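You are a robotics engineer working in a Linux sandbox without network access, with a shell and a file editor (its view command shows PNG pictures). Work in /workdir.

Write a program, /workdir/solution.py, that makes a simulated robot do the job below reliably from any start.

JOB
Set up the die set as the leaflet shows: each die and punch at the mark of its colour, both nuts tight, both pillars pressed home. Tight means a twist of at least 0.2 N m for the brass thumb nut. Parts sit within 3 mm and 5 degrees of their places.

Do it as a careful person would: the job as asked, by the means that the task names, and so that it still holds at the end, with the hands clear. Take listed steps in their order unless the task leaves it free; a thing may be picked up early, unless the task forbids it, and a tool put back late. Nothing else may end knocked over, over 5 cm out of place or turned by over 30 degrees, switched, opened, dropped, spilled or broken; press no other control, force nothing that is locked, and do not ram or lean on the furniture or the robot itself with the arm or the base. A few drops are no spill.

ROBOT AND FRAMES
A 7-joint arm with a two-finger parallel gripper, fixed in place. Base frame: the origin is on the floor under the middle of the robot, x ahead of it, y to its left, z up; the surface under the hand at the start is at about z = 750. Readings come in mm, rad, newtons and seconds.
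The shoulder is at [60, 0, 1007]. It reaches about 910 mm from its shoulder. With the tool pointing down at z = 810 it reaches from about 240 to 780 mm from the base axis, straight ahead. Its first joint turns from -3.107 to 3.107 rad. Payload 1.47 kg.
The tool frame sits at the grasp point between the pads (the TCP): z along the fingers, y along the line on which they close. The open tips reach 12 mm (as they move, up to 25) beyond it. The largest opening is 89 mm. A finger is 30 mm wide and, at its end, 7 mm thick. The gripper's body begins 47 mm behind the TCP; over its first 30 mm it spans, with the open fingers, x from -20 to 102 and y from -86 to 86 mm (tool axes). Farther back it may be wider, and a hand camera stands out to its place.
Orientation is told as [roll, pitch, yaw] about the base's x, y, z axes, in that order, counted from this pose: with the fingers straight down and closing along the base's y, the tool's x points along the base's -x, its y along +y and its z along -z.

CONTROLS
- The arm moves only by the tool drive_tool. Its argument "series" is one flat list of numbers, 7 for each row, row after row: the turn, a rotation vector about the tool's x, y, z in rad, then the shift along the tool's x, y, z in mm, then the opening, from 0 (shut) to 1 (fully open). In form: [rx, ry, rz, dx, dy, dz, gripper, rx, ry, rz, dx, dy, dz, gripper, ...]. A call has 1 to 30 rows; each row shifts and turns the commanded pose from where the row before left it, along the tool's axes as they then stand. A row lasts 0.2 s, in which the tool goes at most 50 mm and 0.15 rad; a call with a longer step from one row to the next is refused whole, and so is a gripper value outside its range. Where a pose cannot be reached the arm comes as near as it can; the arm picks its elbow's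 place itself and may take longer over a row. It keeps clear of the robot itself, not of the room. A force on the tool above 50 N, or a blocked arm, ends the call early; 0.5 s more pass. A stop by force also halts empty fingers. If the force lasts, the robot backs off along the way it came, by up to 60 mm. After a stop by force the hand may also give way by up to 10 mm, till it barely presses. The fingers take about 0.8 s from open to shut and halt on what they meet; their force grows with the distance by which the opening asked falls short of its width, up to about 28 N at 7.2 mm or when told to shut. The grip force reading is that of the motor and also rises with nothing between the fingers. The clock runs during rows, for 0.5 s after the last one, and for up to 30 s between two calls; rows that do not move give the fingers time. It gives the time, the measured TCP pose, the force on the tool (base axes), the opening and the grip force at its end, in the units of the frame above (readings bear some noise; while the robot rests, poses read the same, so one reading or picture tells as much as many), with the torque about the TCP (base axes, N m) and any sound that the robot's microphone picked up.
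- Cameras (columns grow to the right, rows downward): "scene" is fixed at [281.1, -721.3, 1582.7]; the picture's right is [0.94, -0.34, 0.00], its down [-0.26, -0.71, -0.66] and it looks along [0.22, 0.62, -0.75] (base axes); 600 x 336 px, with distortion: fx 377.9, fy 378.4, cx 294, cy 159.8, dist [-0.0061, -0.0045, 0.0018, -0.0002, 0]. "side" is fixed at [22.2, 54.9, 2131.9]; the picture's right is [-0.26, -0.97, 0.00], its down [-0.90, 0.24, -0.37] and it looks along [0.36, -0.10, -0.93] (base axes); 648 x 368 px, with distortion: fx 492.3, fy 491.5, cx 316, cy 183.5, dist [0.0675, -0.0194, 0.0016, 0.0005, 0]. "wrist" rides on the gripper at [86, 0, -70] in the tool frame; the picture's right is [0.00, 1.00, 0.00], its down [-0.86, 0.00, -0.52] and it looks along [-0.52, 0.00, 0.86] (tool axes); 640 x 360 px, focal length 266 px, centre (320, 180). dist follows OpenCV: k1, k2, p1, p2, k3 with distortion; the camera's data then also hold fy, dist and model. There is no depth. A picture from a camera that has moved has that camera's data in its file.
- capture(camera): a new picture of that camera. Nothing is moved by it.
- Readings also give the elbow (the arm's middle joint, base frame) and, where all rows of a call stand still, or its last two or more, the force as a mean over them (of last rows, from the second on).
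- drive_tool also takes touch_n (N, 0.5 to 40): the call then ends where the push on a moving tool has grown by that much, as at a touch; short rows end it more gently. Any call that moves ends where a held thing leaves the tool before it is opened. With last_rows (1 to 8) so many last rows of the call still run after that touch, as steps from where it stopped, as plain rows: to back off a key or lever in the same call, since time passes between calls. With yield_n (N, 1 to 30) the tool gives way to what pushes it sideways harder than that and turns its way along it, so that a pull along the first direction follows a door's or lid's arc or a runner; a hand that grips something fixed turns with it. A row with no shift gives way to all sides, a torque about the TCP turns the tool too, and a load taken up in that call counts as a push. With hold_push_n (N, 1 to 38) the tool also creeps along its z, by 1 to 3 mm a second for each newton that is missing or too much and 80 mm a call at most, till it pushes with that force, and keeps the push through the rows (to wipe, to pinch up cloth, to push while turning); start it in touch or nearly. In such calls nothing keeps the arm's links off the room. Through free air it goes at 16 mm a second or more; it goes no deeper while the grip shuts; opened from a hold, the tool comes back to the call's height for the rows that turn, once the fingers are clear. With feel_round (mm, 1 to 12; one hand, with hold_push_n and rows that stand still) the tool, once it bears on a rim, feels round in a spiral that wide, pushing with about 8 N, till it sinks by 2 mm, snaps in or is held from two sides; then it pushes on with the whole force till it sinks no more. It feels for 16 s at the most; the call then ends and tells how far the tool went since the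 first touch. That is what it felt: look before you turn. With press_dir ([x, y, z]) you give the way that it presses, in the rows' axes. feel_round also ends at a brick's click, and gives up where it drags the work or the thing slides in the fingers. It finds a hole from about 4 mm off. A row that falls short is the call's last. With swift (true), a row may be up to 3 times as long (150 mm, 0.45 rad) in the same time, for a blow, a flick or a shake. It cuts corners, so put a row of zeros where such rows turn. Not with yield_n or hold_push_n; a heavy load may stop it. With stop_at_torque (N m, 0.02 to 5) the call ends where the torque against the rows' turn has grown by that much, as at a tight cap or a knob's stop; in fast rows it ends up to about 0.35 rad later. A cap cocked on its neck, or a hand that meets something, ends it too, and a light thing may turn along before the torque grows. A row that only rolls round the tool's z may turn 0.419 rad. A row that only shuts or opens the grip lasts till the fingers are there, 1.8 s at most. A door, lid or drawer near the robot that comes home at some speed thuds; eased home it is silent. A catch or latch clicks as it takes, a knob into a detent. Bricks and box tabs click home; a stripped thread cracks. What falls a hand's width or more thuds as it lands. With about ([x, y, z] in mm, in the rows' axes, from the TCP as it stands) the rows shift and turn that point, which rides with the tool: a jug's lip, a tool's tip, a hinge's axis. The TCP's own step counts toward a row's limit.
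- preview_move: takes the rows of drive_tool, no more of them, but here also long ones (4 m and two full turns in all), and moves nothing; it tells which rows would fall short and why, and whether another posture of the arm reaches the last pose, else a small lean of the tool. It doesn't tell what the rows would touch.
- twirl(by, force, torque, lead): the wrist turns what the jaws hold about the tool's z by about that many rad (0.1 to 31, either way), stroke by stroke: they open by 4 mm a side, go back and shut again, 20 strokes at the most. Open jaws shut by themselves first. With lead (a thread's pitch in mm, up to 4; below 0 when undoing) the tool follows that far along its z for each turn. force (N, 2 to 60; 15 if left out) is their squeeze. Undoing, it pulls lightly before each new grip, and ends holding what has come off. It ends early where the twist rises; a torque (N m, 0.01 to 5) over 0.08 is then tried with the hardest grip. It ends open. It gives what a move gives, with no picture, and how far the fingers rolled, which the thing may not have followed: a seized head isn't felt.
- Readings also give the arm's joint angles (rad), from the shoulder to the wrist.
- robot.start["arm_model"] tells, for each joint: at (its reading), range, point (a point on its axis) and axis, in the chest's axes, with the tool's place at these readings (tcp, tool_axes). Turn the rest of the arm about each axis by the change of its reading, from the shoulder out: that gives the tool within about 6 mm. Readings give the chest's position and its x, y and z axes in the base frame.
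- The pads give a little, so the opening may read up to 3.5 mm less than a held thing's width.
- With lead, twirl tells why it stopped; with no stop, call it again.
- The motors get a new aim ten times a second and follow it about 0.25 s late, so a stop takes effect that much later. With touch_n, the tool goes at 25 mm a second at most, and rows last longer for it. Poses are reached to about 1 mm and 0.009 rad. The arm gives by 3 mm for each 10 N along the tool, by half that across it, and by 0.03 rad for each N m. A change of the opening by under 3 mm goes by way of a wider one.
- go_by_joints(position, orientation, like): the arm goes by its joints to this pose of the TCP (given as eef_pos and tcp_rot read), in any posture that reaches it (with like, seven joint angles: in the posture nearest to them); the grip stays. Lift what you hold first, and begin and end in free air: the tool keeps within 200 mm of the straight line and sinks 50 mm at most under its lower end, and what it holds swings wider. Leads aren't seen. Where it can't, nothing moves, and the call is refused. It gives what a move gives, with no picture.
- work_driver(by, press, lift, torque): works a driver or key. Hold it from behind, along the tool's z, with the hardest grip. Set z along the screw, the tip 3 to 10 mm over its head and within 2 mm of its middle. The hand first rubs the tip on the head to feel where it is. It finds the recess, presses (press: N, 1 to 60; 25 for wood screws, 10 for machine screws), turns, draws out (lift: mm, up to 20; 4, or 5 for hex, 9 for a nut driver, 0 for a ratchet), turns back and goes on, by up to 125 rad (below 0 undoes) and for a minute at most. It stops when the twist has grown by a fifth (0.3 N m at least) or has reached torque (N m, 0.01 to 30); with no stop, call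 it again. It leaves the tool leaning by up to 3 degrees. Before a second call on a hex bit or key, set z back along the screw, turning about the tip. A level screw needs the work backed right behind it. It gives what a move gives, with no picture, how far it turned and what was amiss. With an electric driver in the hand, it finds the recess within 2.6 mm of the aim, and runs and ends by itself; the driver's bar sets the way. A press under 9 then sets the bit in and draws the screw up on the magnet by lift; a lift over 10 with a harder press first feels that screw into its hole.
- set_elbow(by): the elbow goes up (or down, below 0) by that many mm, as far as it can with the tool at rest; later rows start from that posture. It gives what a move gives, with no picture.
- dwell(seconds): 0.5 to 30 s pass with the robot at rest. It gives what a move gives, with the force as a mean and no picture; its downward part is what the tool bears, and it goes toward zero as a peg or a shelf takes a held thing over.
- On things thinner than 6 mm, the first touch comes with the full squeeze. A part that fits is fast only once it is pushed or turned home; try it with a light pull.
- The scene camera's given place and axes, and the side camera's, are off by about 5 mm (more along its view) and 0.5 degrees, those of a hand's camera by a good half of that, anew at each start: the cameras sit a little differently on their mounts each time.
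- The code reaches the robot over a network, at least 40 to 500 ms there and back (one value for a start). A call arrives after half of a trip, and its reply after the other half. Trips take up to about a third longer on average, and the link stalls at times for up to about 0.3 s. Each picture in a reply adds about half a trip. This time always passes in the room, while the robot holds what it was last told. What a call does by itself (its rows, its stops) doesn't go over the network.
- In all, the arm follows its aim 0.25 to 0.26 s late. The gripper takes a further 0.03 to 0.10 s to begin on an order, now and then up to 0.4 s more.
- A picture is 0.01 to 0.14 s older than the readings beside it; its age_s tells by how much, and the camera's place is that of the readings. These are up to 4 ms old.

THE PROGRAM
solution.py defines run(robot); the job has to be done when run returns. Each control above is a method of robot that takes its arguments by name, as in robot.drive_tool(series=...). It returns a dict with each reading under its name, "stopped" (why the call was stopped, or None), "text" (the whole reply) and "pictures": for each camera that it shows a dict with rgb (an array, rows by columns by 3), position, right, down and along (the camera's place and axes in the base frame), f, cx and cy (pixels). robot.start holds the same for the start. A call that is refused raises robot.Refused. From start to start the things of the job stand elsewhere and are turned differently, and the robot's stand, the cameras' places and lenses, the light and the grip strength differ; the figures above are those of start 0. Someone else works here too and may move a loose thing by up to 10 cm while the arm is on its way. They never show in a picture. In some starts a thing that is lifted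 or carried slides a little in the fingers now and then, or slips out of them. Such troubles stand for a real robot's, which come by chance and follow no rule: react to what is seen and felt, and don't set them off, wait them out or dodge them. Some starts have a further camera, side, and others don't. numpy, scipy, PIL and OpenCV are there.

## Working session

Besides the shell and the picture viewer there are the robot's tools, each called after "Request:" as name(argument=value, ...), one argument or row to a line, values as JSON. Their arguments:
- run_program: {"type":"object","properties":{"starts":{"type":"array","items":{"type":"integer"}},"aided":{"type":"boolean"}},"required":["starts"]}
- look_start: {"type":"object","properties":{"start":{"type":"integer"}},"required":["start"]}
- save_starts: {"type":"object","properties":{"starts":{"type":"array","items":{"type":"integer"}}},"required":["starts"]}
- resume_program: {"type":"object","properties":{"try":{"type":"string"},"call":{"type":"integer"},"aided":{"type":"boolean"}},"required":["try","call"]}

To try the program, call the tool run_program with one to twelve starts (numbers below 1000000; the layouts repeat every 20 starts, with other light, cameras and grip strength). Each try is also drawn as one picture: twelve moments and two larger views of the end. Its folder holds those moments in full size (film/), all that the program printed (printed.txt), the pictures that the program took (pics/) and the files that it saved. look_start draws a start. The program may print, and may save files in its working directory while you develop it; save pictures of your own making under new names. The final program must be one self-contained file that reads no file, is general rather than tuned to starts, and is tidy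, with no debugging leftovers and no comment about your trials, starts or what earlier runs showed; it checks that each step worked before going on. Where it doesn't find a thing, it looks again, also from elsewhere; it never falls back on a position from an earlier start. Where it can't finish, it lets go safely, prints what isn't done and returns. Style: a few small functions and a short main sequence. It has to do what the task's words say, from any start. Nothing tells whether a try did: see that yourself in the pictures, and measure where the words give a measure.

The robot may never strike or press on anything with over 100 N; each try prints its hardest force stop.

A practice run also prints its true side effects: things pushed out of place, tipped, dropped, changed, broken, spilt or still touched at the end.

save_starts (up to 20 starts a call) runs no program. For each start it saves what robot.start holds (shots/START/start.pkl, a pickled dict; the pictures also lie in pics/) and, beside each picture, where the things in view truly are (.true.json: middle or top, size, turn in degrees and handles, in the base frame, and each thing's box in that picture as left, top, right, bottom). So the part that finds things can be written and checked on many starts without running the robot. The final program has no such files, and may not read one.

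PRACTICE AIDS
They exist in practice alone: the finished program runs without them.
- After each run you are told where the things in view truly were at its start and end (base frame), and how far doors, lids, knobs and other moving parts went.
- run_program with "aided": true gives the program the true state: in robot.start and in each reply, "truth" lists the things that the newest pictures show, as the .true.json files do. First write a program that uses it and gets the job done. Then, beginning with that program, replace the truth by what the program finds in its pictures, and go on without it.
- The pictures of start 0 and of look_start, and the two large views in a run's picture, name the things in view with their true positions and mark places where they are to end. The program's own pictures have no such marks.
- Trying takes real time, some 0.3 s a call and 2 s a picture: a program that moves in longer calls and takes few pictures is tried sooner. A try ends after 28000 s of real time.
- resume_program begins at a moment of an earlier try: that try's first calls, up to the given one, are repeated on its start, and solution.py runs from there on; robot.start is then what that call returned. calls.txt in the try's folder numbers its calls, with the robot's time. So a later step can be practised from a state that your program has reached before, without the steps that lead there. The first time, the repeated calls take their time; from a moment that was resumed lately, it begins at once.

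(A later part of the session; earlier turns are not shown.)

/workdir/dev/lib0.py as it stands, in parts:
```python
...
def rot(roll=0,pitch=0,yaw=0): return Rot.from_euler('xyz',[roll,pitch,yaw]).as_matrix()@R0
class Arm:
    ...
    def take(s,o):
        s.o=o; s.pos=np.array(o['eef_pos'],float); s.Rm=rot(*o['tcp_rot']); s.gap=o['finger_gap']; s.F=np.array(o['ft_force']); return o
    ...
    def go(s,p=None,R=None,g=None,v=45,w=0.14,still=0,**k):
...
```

View /workdir/tmp/a.png

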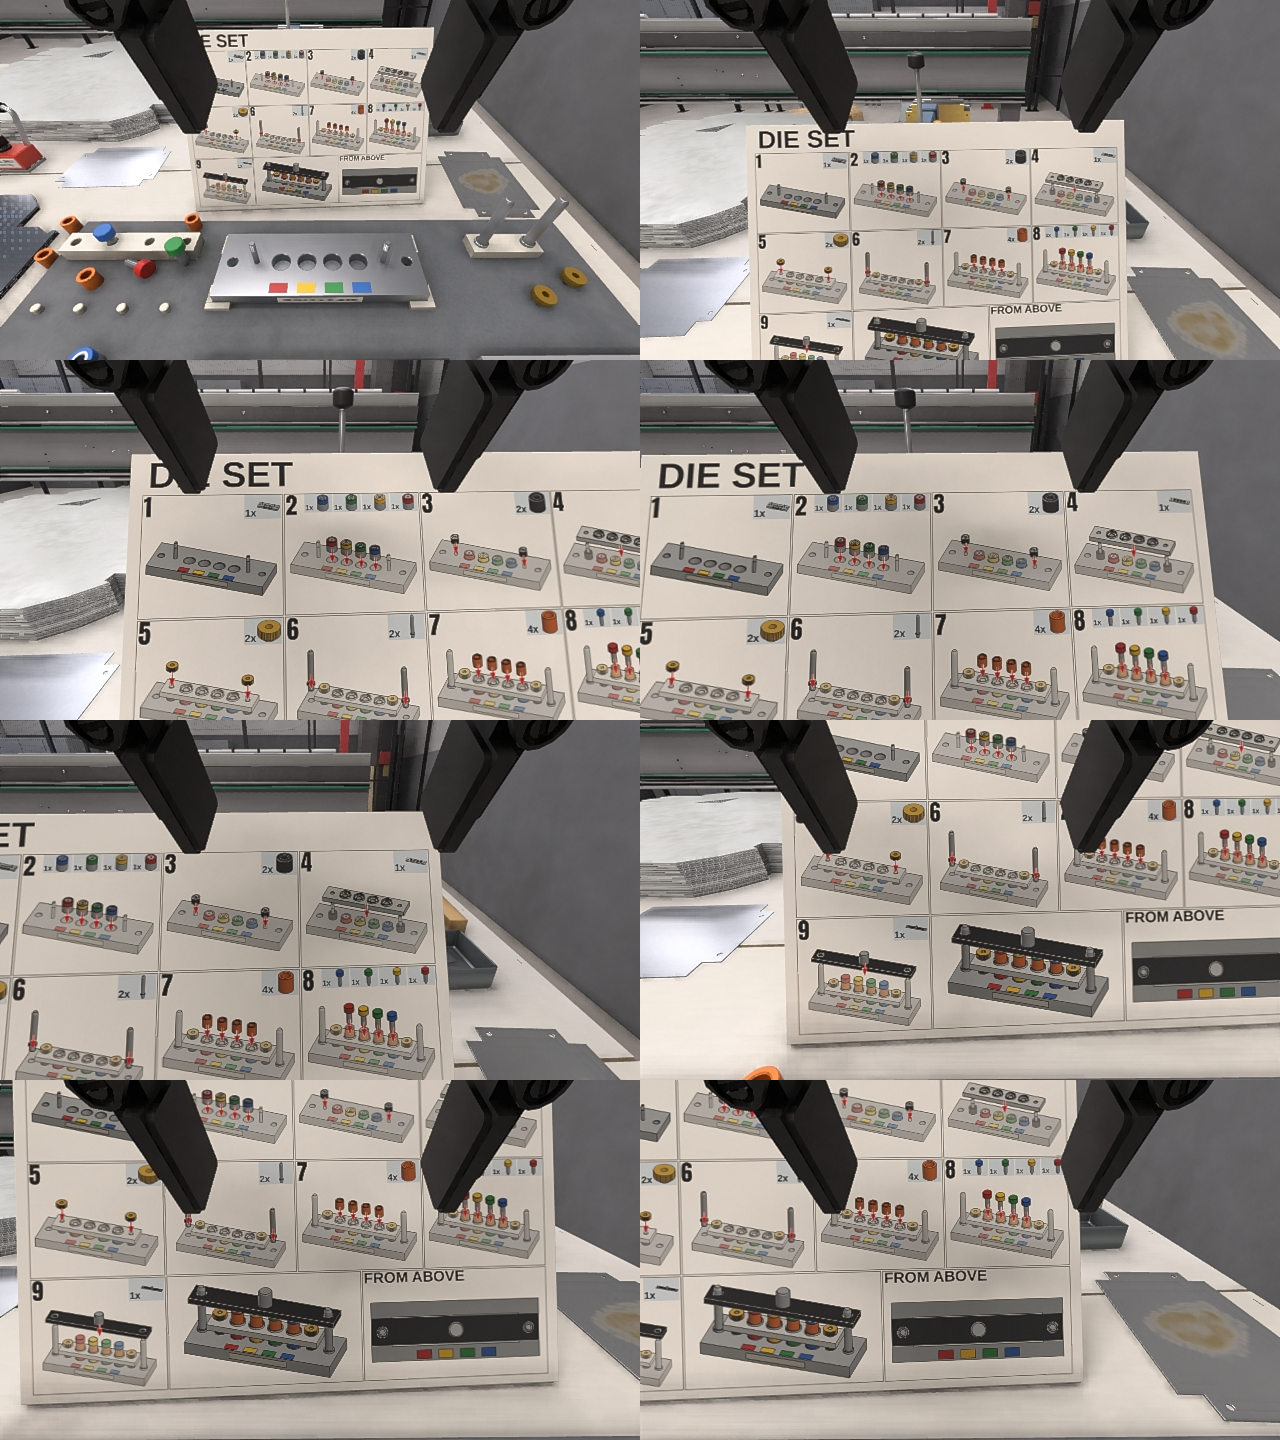

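View /workdir/runs/003_start0/film.png

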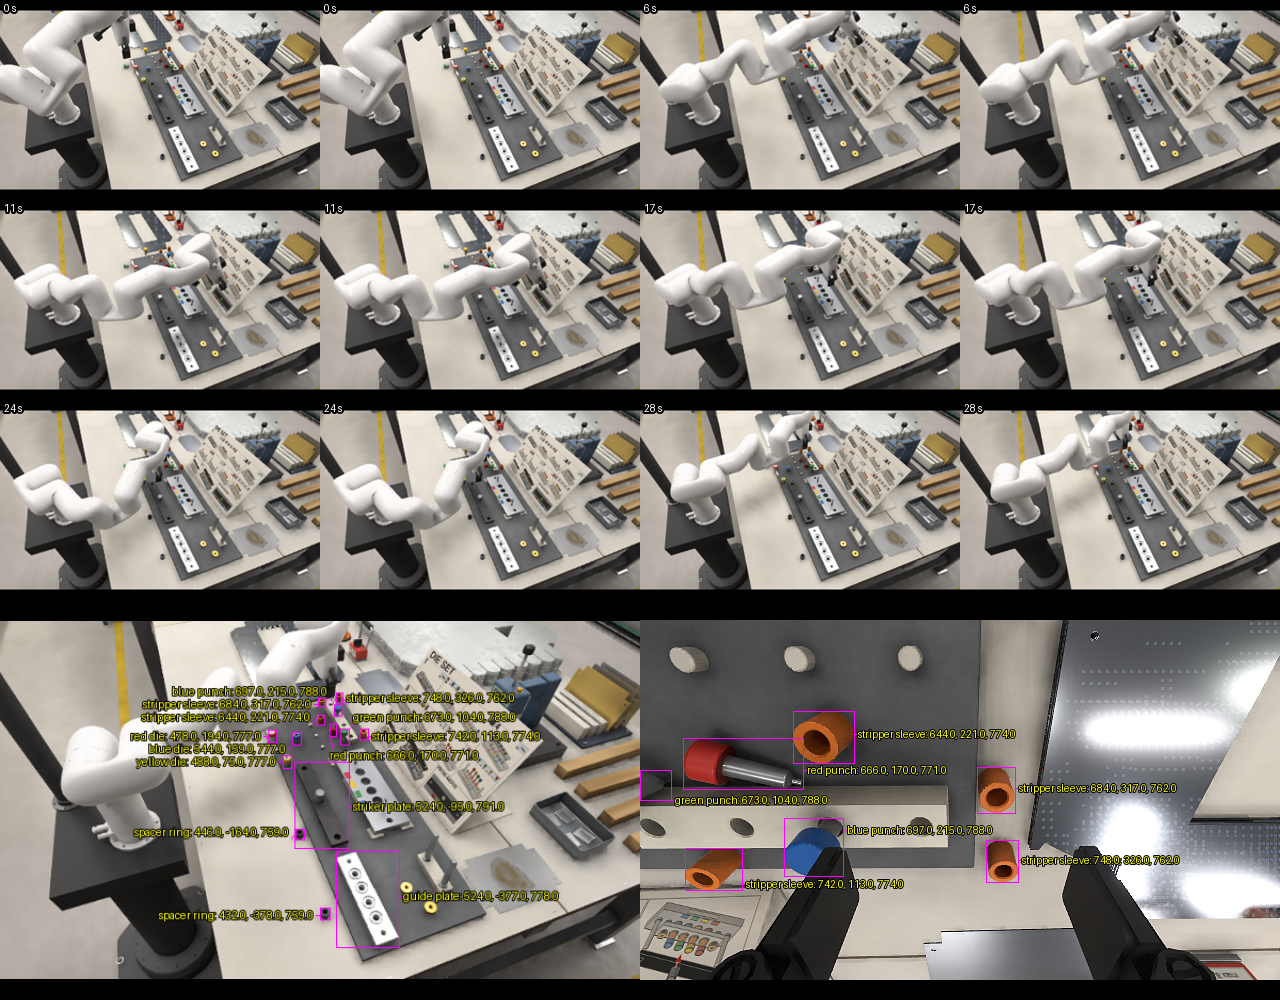

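```bash
cd /workdir; python3 -c "
import pickle,numpy as np
from PIL import Image
ims=[pickle.load(open(f'runs/003_start0/{s}.pkl','rb'))['pictures']['wrist']['rgb'][::-1,::-1] for s in 'efghij']
Image.fromarray(np.vstack([np.hstack(ims[i:i+2]) for i in range(0,6,2)])).save(f'tmp/a.png')
o=pickle.load(open(f'runs/003_start0/f.pkl','rb'));print(o.keys(), o['truth'])
"
```

```text
dict_keys(['stopped', 'text', 'taken', 'truth', 'pictures']) [{'name': 'red die', 'centre': [478.0, 194.0, 777.0], 'size': [25.0, 25.0, 30.0], 'yaw': 62.0, 'tilt': 0, 'foot_top_z': [762.0, 792.0]}, {'name': 'stripper sleeve', 'centre': [748.0, 326.0, 762.0], 'size': [22.0, 22.0, 24.0], 'yaw': -49.0, 'tilt': 0, 'foot_top_z': [750.0, 774.0]}, {'name': 'red punch', 'centre': [666.0, 170.0, 771.0], 'size': [24.0, 24.0, 53.0], 'yaw': -23.0, 'tilt': 79, 'foot_top_z': [755.0, 788.0]}, {'name': 'yellow die', 'centre': [488.0, 75.0, 777.0], 'size': [25.0, 25.0, 30.0], 'yaw': -6.0, 'tilt': 0, 'foot_top_z': [762.0, 792.0]}, {'name': 'stripper sleeve', 'centre': [742.0, 113.0, 774.0], 'size': [22.0, 22.0, 24.0], 'yaw': 130.0, 'tilt': 0, 'foot_top_z': [762.0, 786.0]}, {'name': 'yellow punch', 'centre': [581.0, 328.0, 776.0], 'size': [24.0, 24.0, 53.0], 'yaw': -116.0, 'tilt': 0, 'foot_top_z': [750.0, 803.0]}, {'name': 'green die', 'centre': [430.0, 251.0, 762.0], 'size': [25.0, 25.0, 30.0], 'yaw': 90.0, 'tilt': 90, 'foot_top_z': [745.0, 780.0]}, {'name': 'stripper sleeve', 'centre': [644.0, 221.0, 774.0], 'size': [22.0, 22.0, 24.0], 'yaw': -15.0, 'tilt': 0, 'foot_top_z': [762.0, 786.0]}, {'name': 'green punch', 'centre': [673.0, 104.0, 788.0], 'size': [24.0, 24.0, 53.0], 'yaw': 75.0, 'tilt': 0, 'foot_top_z': [762.0, 815.0]}, {'name': 'blue die', 'centre': [544.0, 159.0, 777.0], 'size': [25.0, 25.0, 30.0], 'yaw':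 -168.0, 'tilt': 0, 'foot_top_z': [762.0, 792.0]}, {'name': 'stripper sleeve', 'centre': [684.0, 317.0, 762.0], 'size': [22.0, 22.0, 24.0], 'yaw': 65.0, 'tilt': 0, 'foot_top_z': [750.0, 774.0]}, {'name': 'blue punch', 'centre': [697.0, 215.0, 788.0], 'size': [24.0, 24.0, 53.0], 'yaw': -90.0, 'tilt': 0, 'foot_top_z': [762.0, 815.0]}, {'name': 'guide plate', 'centre': [524.0, -377.0, 778.0], 'size': [212.0, 48.0, 16.0], 'yaw': -90.0, 'tilt': 0, 'foot_top_z': [770.0, 786.0]}, {'name': 'spacer ring', 'centre': [432.0, -378.0, 759.0], 'size': [20.0, 20.0, 18.0], 'yaw': 30.0, 'tilt': 0, 'foot_top_z': [750.0, 768.0]}, {'name': 'spacer ring', 'centre': [446.0, -164.0, 759.0], 'size': [20.0, 20.0, 18.0], 'yaw': -55.0, 'tilt': 0, 'foot_top_z': [750.0, 768.0]}, {'name': 'striker plate', 'centre': [524.0, -95.0, 791.0], 'size': [280.0, 44.0, 42.0], 'yaw': -90.0, 'tilt': 0, 'foot_top_z': [770.0, 812.0]}]
```

View /workdir/tmp/a.png

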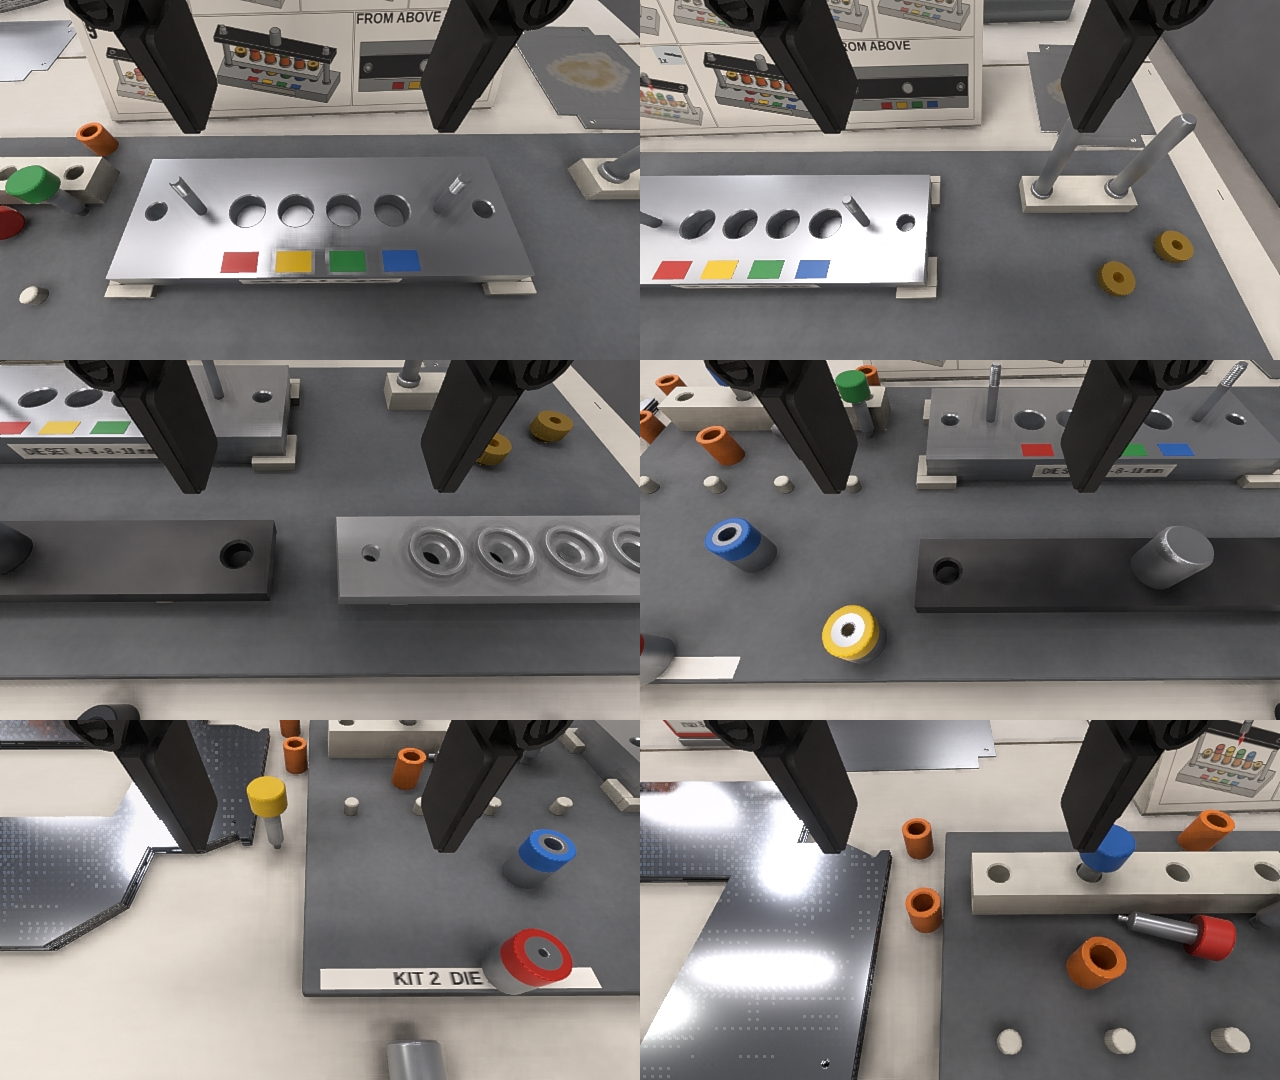

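```bash
cd /workdir; cat > tmp/kin.py <<'E'
import pickle,numpy as np
from scipy.spatial.transform import Rotation as Rot
np.set_printoptions(precision=3,suppress=True,linewidth=150)
def fk(m,q,full=False):
    R=np.eye(3);t=np.zeros(3);P=[];A=[]
    for p,a,d in zip(np.array(m['point']),np.array(m['axis']),np.array(q)-m['at']):
        P.append(R@p+t);A.append(R@a)
        Ri=Rot.from_rotvec(a/np.linalg.norm(a)*d).as_matrix()
        t=R@(p-Ri@p)+t;R=R@Ri
    o=R@m['tcp']+t,R@np.array(m['tool_axes']).T
    return (o,np.array(P),np.array(A)) if full else o
for s in (0,4,10):
    m=pickle.load(open(f'shots/{s}/start.pkl','rb'))['arm_model']
    o,P,A=fk(m,np.zeros(7),True);print(o[0],o[1].ravel());print(np.hstack([P,A]))
m=pickle.load(open(f'shots/0/start.pkl','rb'))['arm_model']
for q in ([2.21, -1.04, -1.506, 1.21, -1.255, 1.337, -2.791],[3.07, -1.41, -1.576, 0.92, -1.436, 1.667, -2.286],[1.627, -1.644, -1.318, 1.785, -1.592, 1.836, -2.883]): print(fk(m,q)[0]+[0,0,1007])
E
python3 tmp/kin.py
cat dev/lib0.py > solution.py; cat >> solution.py <<'E'
def run(robot):
    a=Arm(robot)
    pi=np.pi
    o=a.take(robot.go_by_joints(position=[480,0,1050],orientation=[0,0,pi],like=[0,0,0,1.6,0,1.6,0])); print(o['text'])
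    a.p=np.array([480,0,1050.]); a.R=rot(0,0,pi)
    n=[0]
    def view(p,yaw,pitch=0,g=1):
        a.go(p,rot(0,pitch,np.radians(yaw)),g=g,still=1); o=robot.capture(camera='wrist'); pickle.dump(dict(o,rd=a.o),open('v%02d.pkl'%n[0],'wb')); n[0]+=1
    view([600,-95,1000],180,0.5)
    view([650,-95,900],180,0.3)
    view([620,-95,880],180,0)
    view([650,-30,880],90,0)
    view([650,-170,880],90,0)
    view([650,-95,880],30,0)
    view([600,-95,950],150,0)
    view([650,-20,880],270,0)
    view([650,-160,880],270,0)
    view([650,-250,950],270,0)
    view([660,-390,930],270,0)
    view([690,-330,860],270,-0.5)
    view([600,-330,950],270,0)
    view([610,-400,830],270,0)
    view([524,-400,840],270,0)
    view([524,-377,950],180,0)
    view([524,-377,860],180,0)
    view([524,-95,880],180,0)
    view([524,-95,880],90,0)
    view([500,100,950],90,0)
    view([400,0,850],90,0,1)
    for g in (.75,.5,.35,.25,.15,0): view([400,0,850],90,0,g)
    print(robot.preview_move(series=[0,0,0,0,-600,0,1])['text'])
    print(robot.preview_move(series=[0,0,0,0,-60,0,1]))
    for g in (0,.15,.25,.35,.5,.75,1):
        a.go([380,0,790],g=g,still=3)
        o=a.go([380,0,755],v=1.5,touch_n=3); print(o['text'] if g==0 else '')
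        a.go([380,0,790])
E
```

```text
[-40.683  -0.177 882.37 ] [-1.  0.  0. -0. -1. -0.  0. -0.  1.]
[[ 60.      0.      0.      0.      0.      1.   ]
 [ 60.      0.      0.      0.      1.      0.   ]
 [ 60.046   0.04  292.981  -0.      0.      1.   ]
 [112.548  -0.004 293.026  -0.      1.     -0.   ]
 [ 35.161  -0.027 635.574   0.      0.      1.   ]
 [ 35.161  -0.027 635.574  -0.      1.      0.   ]
 [-40.757  -0.1   732.57    0.     -0.      1.   ]]
[-41.109   0.023 882.367] [-1. -0.  0.  0. -1. -0.  0. -0.  1.]
[[ 60.      0.      0.      0.      0.      1.   ]
 [ 60.      0.      0.      0.      1.      0.   ]
 [ 60.002   0.001 292.971   0.     -0.      1.   ]
 [112.462  -0.006 292.994   0.      1.     -0.   ]
 [ 34.93   -0.024 635.561   0.      0.      1.   ]
 [ 34.93   -0.024 635.561   0.      1.     -0.   ]
 [-41.079   0.016 732.567   0.     -0.      1.   ]]
[-41.081  -0.083 882.23 ] [-1. -0.  0.  0. -1. -0.  0. -0.  1.]
[[ 60.      0.      0.      0.      0.      1.   ]
 [ 60.      0.      0.      0.      1.      0.   ]
 [ 60.042  -0.035 293.026   0.      0.      1.   ]
 [112.549   0.058 292.97    0.      1.      0.   ]
 [ 34.994  -0.065 635.418  -0.     -0.      1.   ]
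 [ 34.994  -0.065 635.418   0.      1.      0.   ]
 [-41.068  -0.061 732.43    0.     -0.      1.   ]]
[ 760.447  -95.19  1089.469]
[682.377 294.974 848.563]
[ 540.114 -261.256  839.079]
```

Request:
run_program(
  starts=[0],
  aided=true,
)

```text
start 0: the program ran to its end; ended at 105 s after 78 calls; force stops 0; side effects: none; picture: runs/004_start0/film.png
truly, at the start (base frame, mm): red die middle [478.0, 194.0, 777.0], turned 62.0 degrees; stripper sleeve middle [748.0, 326.0, 762.0], turned -49.0 degrees; red punch middle [666.0, 170.0, 771.0], turned -23.0 degrees; yellow die middle [488.0, 75.0, 777.0], turned -6.0 degrees; stripper sleeve middle [742.0, 113.0, 774.0], turned 130.0 degrees; yellow punch middle [581.0, 328.0, 776.0], turned -116.0 degrees; green die middle [430.0, 251.0, 762.0], turned 90.0 degrees; stripper sleeve middle [644.0, 221.0, 774.0], turned -15.0 degrees; green punch middle [673.0, 104.0, 788.0], turned 75.0 degrees; blue die middle [544.0, 159.0, 777.0], turned -168.0 degrees; stripper sleeve middle [684.0, 317.0, 762.0], turned 65.0 degrees; blue punch middle [697.0, 215.0, 788.0], turned -90.0 degrees; guide plate middle [524.0, -377.0, 778.0], turned -90.0 degrees; spacer ring middle [432.0, -378.0, 759.0], turned 30.0 degrees; spacer ring middle [446.0, -164.0, 759.0], turned -55.0 degrees; striker plate middle [524.0, -95.0, 791.0], turned -90.0 degrees
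truly, at the end (base frame, mm): red die middle [478.0, 194.0, 777.0], turned 62.0 degrees; stripper sleeve middle [748.0, 326.0, 762.0], turned -49.0 degrees; red punch middle [666.0, 170.0, 771.0], turned -23.0 degrees; yellow die middle [488.0, 75.0, 777.0], turned -6.0 degrees; stripper sleeve middle [742.0, 113.0, 774.0], turned 130.0 degrees; yellow punch middle [581.0, 328.0, 776.0], turned -116.0 degrees; green die middle [430.0, 251.0, 762.0], turned 90.0 degrees; stripper sleeve middle [644.0, 221.0, 774.0], turned -15.0 degrees; green punch middle [673.0, 104.0, 788.0], turned 75.0 degrees; blue die middle [544.0, 159.0, 777.0], turned -168.0 degrees; stripper sleeve middle [684.0, 317.0, 762.0], turned 65.0 degrees; blue punch middle [697.0, 215.0, 788.0], turned -90.0 degrees; guide plate middle [524.0, -377.0, 778.0], turned -90.0 degrees; spacer ring middle [432.0, -378.0, 759.0], turned 30.0 degrees; spacer ring middle [446.0, -164.0, 759.0], turned -55.0 degrees; striker plate middle [524.0, -95.0, 791.0], turned -90.0 degrees
0.2] gap 30.9 None [0.225, -0.127, -0.239, 2.78, -0.068, 0.485, 1.616] t 81.5 []
go [380.   0. 755.] -> [379.7  -0.  775. ] rot err [0. 0. 0.] F [-0.2 -0.3  0.6] gap 30.9 stopped in row 12: the force on the tool changed by as much as was asked; the commanded pose now lies on the row's line, as far along as the tool got [0.23, -0.068, -0.239, 2.787, -0.042, 0.421, 1.599] t 84.6 []

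go [380.   0. 790.] -> [ 3.799e+02 -5.000e-01  7.895e+02] rot err [0. 0. 0.] F [-0.3 -0.9 -1. ] gap 30.9 None [0.222, -0.124, -0.236, 2.78, -0.066, 0.482, 1.614] t 85.4 []
go [380.   0. 790.] -> [ 3.802e+02 -5.000e-01  7.896e+02] rot err [0. 0. 0.] F [ 0.1 -0.5  0. ] gap 44.6 None [0.223, -0.122, -0.236, 2.78, -0.065, 0.482, 1.614] t 87.3 []
go [380.   0. 755.] -> [ 3.800e+02 -4.000e-01  7.736e+02] rot err [0. 0. 0.] F [-0.9  0.  -0.1] gap 44.6 stopped in row 13: the force on the tool changed by as much as was asked; the commanded pose now lies on the row's line, as far along as the tool got [0.229, -0.061, -0.237, 2.786, -0.038, 0.415, 1.595] t 90.5 []

go [380.   0. 790.] -> [ 3.796e+02 -4.000e-01  7.899e+02] rot err [0. 0. 0.] F [-0.6 -0.1  0.1] gap 44.6 None [0.22, -0.126, -0.232, 2.784, -0.066, 0.482, 1.616] t 91.4 []
go [380.   0. 790.] -> [ 3.798e+02 -4.000e-01  7.899e+02] rot err [0. 0. 0.] F [ 0.2 -0.1 -0.9] gap 66.9 None [0.22, -0.126, -0.232, 2.782, -0.066, 0.482, 1.614] t 93.3 []
go [380.   0. 755.] -> [380.3   0.  769.7] rot err [0. 0. 0.] F [-1.  -0.2  0.4] gap 66.9 stopped in row 15: the force on the tool changed by as much as was asked; the commanded pose now lies on the row's line, as far along as the tool got [0.227, -0.044, -0.232, 2.786, -0.03, 0.398, 1.59] t 97.0 []

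go [380.   0. 790.] -> [3.794e+02 1.000e-01 7.894e+02] rot err [0. 0. 0.] F [0.3 0.7 0.1] gap 66.9 None [0.216, -0.124, -0.229, 2.784, -0.066, 0.48, 1.616] t 97.8 []
go [380.   0. 790.] -> [3.797e+02 1.000e-01 7.895e+02] rot err [0. 0. 0.] F [-1.   0.3  0.2] gap 88.8 None [0.218, -0.124, -0.229, 2.782, -0.065, 0.48, 1.616] t 99.5 []
go [380.   0. 755.] -> [3.802e+02 4.000e-01 7.624e+02] rot err [0. 0. 0.] F [0.8 0.4 0.1] gap 88.8 stopped in row 21: the force on the tool changed by as much as was asked; the commanded pose now lies on the row's line, as far along as the tool got [0.227, -0.014, -0.229, 2.787, -0.014, 0.368, 1.58] t 104.3 []

go [380.   0. 790.] -> [379.4  -1.1 790. ] rot err [0. 0. 0.] F [-1.6  0.9 -0.5] gap 88.8 None [0.213, -0.127, -0.227, 2.784, -0.066, 0.482, 1.613] t 105.3 []
```

```bash
cd /workdir; sed -E 's/the force on the tool changed.*got//; s/ +/ /g' runs/004_start0/printed.txt | cut -c1-330 | grep -v '^go \[380. 0. 790' | head -90; cat > dev/mont.py <<'E'
import sys,pickle,numpy as np,cv2
from PIL import Image
def mont(ims,out,cols=2):
    ims=list(ims)
    while len(ims)%cols: ims.append(np.zeros_like(ims[0]))
    Image.fromarray(np.vstack([np.hstack(ims[i:i+cols]) for i in range(0,len(ims),cols)])).save(out)
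if __name__=='__main__':
    ims=[]
    for f in sys.argv[2:]:
        im=np.ascontiguousarray(list(pickle.load(open(f,'rb'))['pictures'].values())[0]['rgb']) if f.endswith('pkl') else np.array(Image.open(f).convert('RGB'))
        im=im.copy();cv2.putText(im,f.split('/')[-1],(5,15),0,.5,(255,0,255),1); ims.append(im)
    mont(ims,sys.argv[1],2 if len(ims)<9 else 3)
E
python3 dev/mont.py tmp/a.png runs/004_start0/v0*.pkl runs/004_start0/v1[0-4].pkl; python3 dev/mont.py tmp/b.png runs/004_start0/v1[5-9].pkl runs/004_start0/v2*.pkl
```

```text
t: 3.5
eef_pos: [479.6, 0.2, 1049.9]
tcp_rot: [0.0, 0.0, 3.141]
ft_force: [-0.1, -0.4, -0.2]
ft_torque: [0.01, 0.05, 0.01]
finger_gap: 88.7
gripper_force: 0.1
joint angles: [0.007, -0.202, -0.005, 2.018, 0.0, 1.326, 0.0]
elbow: [52.5, 0.3, 1302.8]
chest position: [0.1, -0.0, 1006.9]
chest axes: [[1.0, 0.0, 0.0], [0.0, 1.0, 0.0], [0.0, 0.0, 1.0]]
go [ 600. -95. 1000.] -> [600.4 -95.6 999.8] rot err [ 0.0038 -0.001 0.0004] F [-0.4 1.4 -1.3] gap 88.7 None [-0.045, -0.056, -0.147, 2.199, 0.18, 0.515, -0.33] t 5.1 []
go [650. -95. 900.] -> [650.6 -95. 899.2] rot err [ 0.0025 -0. -0.0015] F [-0.4 -0.2 -0.2] gap 88.7 None [-0.045, 0.314, -0.134, 1.944, 0.166, 0.597, -0.293] t 6.9 []
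go [620. -95. 880.] -> [619.9 -95.1 879.8] rot err [ 0. 0.003 -0.0036] F [-0.2 0.3 0. ] gap 88.7 None [-0.028, 0.412, -0.162, 1.761, 0.079, 0.972, -0.223] t 8.8 []
go [650. -30. 880.] -> [649.9 -29. 880.5] rot err [ 0.002 -0. -0.0002] F [-0.4 0.4 0.5] gap 88.7 None [0.258, 0.51, -0.374, 1.642, 0.211, 1.026, 1.389] t 12.2 []
go [ 650. -170. 880.] -> [ 649.2 -169.8 879.9] rot err [ 0.002 -0.002 -0.0002] F [0.5 0.2 0.6] gap 88.7 None [0.028, 0.597, -0.401, 1.517, 0.253, 1.077, 1.14] t 14.3 []
go [650. -95. 880.] -> [649.8 -95.7 880.3] rot err [-0.003 0.002 -0.0014] F [-0.9 0.7 -0.6] gap 88.7 None [0.291, 0.583, -0.572, 1.59, 0.347, 1.075, 2.243] t 16.9 []
go [600. -95. 950.] -> [600.2 -95. 950.7] rot err [ 0. 0.002 -0.002] F [ 0.3 -0.1 0.5] gap 88.7 None [0.08, 0.284, -0.288, 1.742, 0.087, 1.126, 0.288] t 21.0 []
go [650. -20. 880.] -> [650.2 -20.1 880.4] rot err [-0.002 0. -0.0018] F [-1. 0.2 -0.4] gap 88.7 None [-0.087, 0.483, 0.065, 1.644, -0.037, 1.014, -1.585] t 25.1 []
go [ 650. -160. 880.] -> [ 650.4 -159.8 880.1] rot err [0. 0. 0.0002] F [0.4 0. 0. ] gap 88.7 None [-0.246, 0.557, -0.023, 1.529, 0.014, 1.056, -1.843] t 26.9 []
go [ 650. -250. 950.] -> [ 649. -250.1 949.7] rot err [0. 0. 0.0002] F [ 0. -0.1 0.4] gap 88.7 None [-0.374, 0.621, -0.044, 1.223, 0.026, 1.297, -1.986] t 28.6 []
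go [ 660. -390. 930.] -> [ 657.8 -366.5 933.4] rot err [0. 0. 0.0002] F [ 1. 0.1 -0.2] gap 88.7 None [-0.543, 1.14, -0.035, 0.37, 0.031, 1.632, -2.126] t 30.6 []
go [ 690. -330. 860.] -> [ 688.1 -306.1 863.8] rot err [-0.0005 0.002 0.0028] F [-1.3 -0.3 -0.4] gap 88.7 None [-0.154, 0.803, -0.262, 1.297, -0.358, 0.925, -1.693] t 32.7 []
go [ 600. -330. 950.] -> [ 596.3 -306. 953.2] rot err [-0.005 -0.004 0.0002] F [0. 0.2 0.6] gap 88.7 None [-0.468, 0.518, -0.068, 1.379, 0.035, 1.239, -2.108] t 34.7 []
go [ 610. -400. 830.] -> [ 607.1 -376.3 832.7] rot err [0.002 0. 0.0002] F [0.2 0.6 0.6] gap 88.7 None [-0.56, 0.815, -0.065, 1.237, 0.051, 1.091, -2.197] t 36.7 []
go [ 524. -400. 840.] -> [ 521.2 -375.7 843.1] rot err [ 0.002 -0.002 0.0002] F [ 0.6 0.5 -0.2] gap 88.7 None [-0.59, 0.548, -0.112, 1.658, 0.07, 0.939, -2.297] t 38.1 []
go [ 524. -377. 950.] -> [ 521.9 -353.3 953.1] rot err [-0.002 0.002 0.0004] F [0. 0.7 1.1] gap 88.7 None [-0.356, 0.407, -0.365, 1.576, 0.152, 1.185, -0.75] t 41.5 []
go [ 524. -377. 860.] -> [ 520.7 -353.5 863.2] rot err [-0.002 0. -0.0016] F [-0.1 0.5 0.5] gap 88.7 None [-0.368, 0.496, -0.337, 1.71, 0.192, 0.967, -0.778] t 43.0 []
go [524. -95. 880.] -> [521.6 -71.8 883.3] rot err [-0.002 0.002 -0.0016] F [-0.8 -0.3 0.1] gap 88.7 None [0.037, 0.096, -0.192, 2.183, 0.021, 0.86, -0.173] t 45.6 []
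go [524. -95. 880.] -> [521.5 -71.6 883.4] rot err [-0.002 0.002 -0.0012] F [ 0.1 0.3 -0.6] gap 88.7 None [0.105, 0.099, -0.262, 2.182, 0.031, 0.866, 1.393] t 49.1 []
go [500. 100. 950.] -> [498. 126.4 953.8] rot err [ 0. 0.002 -0.0032] F [-0.3 0.2 -0.5] gap 88.7 None [0.319, -0.03, -0.038, 2.114, -0.003, 1.058, 1.852] t 51.2 []
go [400. 0. 850.] -> [397.3 25.1 852.6] rot err [ 0. 0.002 -0.0012] F [ 0.1 -0.1 0.6] gap 88.7 None [0.272, -0.26, -0.202, 2.669, -0.08, 0.73, 1.703] t 53.1 []
go [400. 0. 850.] -> [397.4 25.2 852.5] rot err [-0.002 0.002 -0.0032] F [-0.5 1. 0.7] gap 66.9 None [0.272, -0.258, -0.202, 2.669, -0.08, 0.731, 1.705] t 54.7 []
go [400. 0. 850.] -> [397.4 25.2 852.5] rot err [-0.002 0.002 -0.0032] F [ 0. -0.8 -1.1] gap 44.0 None [0.272, -0.258, -0.202, 2.669, -0.08, 0.731, 1.705] t 56.2 []
go [400. 0. 850.] -> [397.4 25.2 852.5] rot err [-0.002 0.002 -0.0032] F [-0.2 0. 0.4] gap 30.9 None [0.272, -0.258, -0.202, 2.669, -0.08, 0.731, 1.705] t 57.7 []
go [400. 0. 850.] -> [397.4 25.2 852.5] rot err [-0.002 0.002 -0.0032] F [-0.2 0.1 -0.3] gap 21.8 None [0.272, -0.258, -0.202, 2.669, -0.08, 0.731, 1.705] t 59.1 []
go [400. 0. 850.] -> [397.4 25.2 852.5] rot err [-0.002 0.002 -0.0032] F [ 0.4 0.3 -0.3] gap 12.7 None [0.272, -0.258, -0.202, 2.669, -0.08, 0.731, 1.705] t 60.6 []
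go [400. 0. 850.] -> [397.4 25.2 852.5] rot err [-0.002 0.002 -0.0032] F [-0.1 -0.1 -0.4] gap 0.0 None [0.272, -0.258, -0.202, 2.669, -0.08, 0.731, 1.705] t 62.0 []
would fall short: row 1 (row 1: the arm is stretched; short by 220.0 mm and 0.0 rad; no clear posture reaches the last pose from here)
{'stopped': None, 'text': 'every row is in reach', 'every row is in reach': '', 'truth': [{'name': 'red die', 'centre': [478.0, 194.0, 777.0], 'size': [25.0, 25.0, 30.0], 'yaw': 62.0, 'tilt': 0, 'foot_top_z': [762.0, 792.0]}, {'name': 'stripper sleeve', 'centre': [748.0, 326.0, 762.0], 'size': [22.0, 22.0, 24.0], 'yaw': -49.0, '
go [380. 0. 755.] -> [377.8 24.3 774.4] rot err [-0.002 0.002 -0.0032] F [0.1 0.8 0.6] gap 0.0 stopped in row 15: [0.276, -0.066, -0.206, 2.789, -0.038, 0.421, 1.672] t 67.8 []
t: 67.8
eef_pos: [377.8, 24.3, 774.4]
tcp_rot: [0.002, 0.002, 1.574]
ft_force: [0.1, 0.8, 0.6]
ft_torque: [0.03, 0.02, 0.02]
finger_gap: 0.0
gripper_force: 22.7
joint angles: [0.276, -0.066, -0.206, 2.789, -0.038, 0.421, 1.672]
elbow: [92.9, -2.4, 1303.5]
joints allow a turn about the tool's z of: [1.396, -4.712]
chest position: [0.1, -0.0, 1006.9]
chest axes: [[1.0, 0.0, 0.0], [0.0, 1.0, 0.0], [0.0, 0.0, 1.0]]
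stopped in row 15: 
go [380. 0. 755.] -> [379.7 -0. 775.2] rot err [0. 0. 0.] F [0.3 0.6 0.5] gap 14.1 stopped in row 12: [0.237, -0.068, -0.244, 2.786, -0.044, 0.424, 1.6] t 73.3 []

go [380. 0. 755.] -> [380.1 0. 775.1] rot err [0.002 0. 0. ] F [ 0.2 -0.1 1.7] gap 21.9 stopped in row 12: [0.234, -0.066, -0.243, 2.784, -0.042, 0.424, 1.599] t 79.0 []

go [380. 0. 755.] -> [379.7 -0. 775. ] rot err [0. 0. 0.] F [-0.2 -0.3 0.6] gap 30.9 stopped in row 12: [0.23, -0.068, -0.239, 2.787, -0.042, 0.421, 1.599] t 84.6 []

go [380. 0. 755.] -> [ 3.800e+02 -4.000e-01 7.736e+02] rot err [0. 0. 0.] F [-0.9 0. -0.1] gap 44.6 stopped in row 13: [0.229, -0.061, -0.237, 2.786, -0.038, 0.415, 1.595] t 90.5 []

go [380. 0. 755.] -> [380.3 0. 769.7] rot err [0. 0. 0.] F [-1. -0.2 0.4] gap 66.9 stopped in row 15: [0.227, -0.044, -0.232, 2.786, -0.03, 0.398, 1.59] t 97.0 []

go [380. 0. 755.] -> [3.802e+02 4.000e-01 7.624e+02] rot err [0. 0. 0.] F [0.8 0.4 0.1] gap 88.8 stopped in row 21: [0.227, -0.014, -0.229, 2.787, -0.014, 0.368, 1.58] t 104.3 []
```

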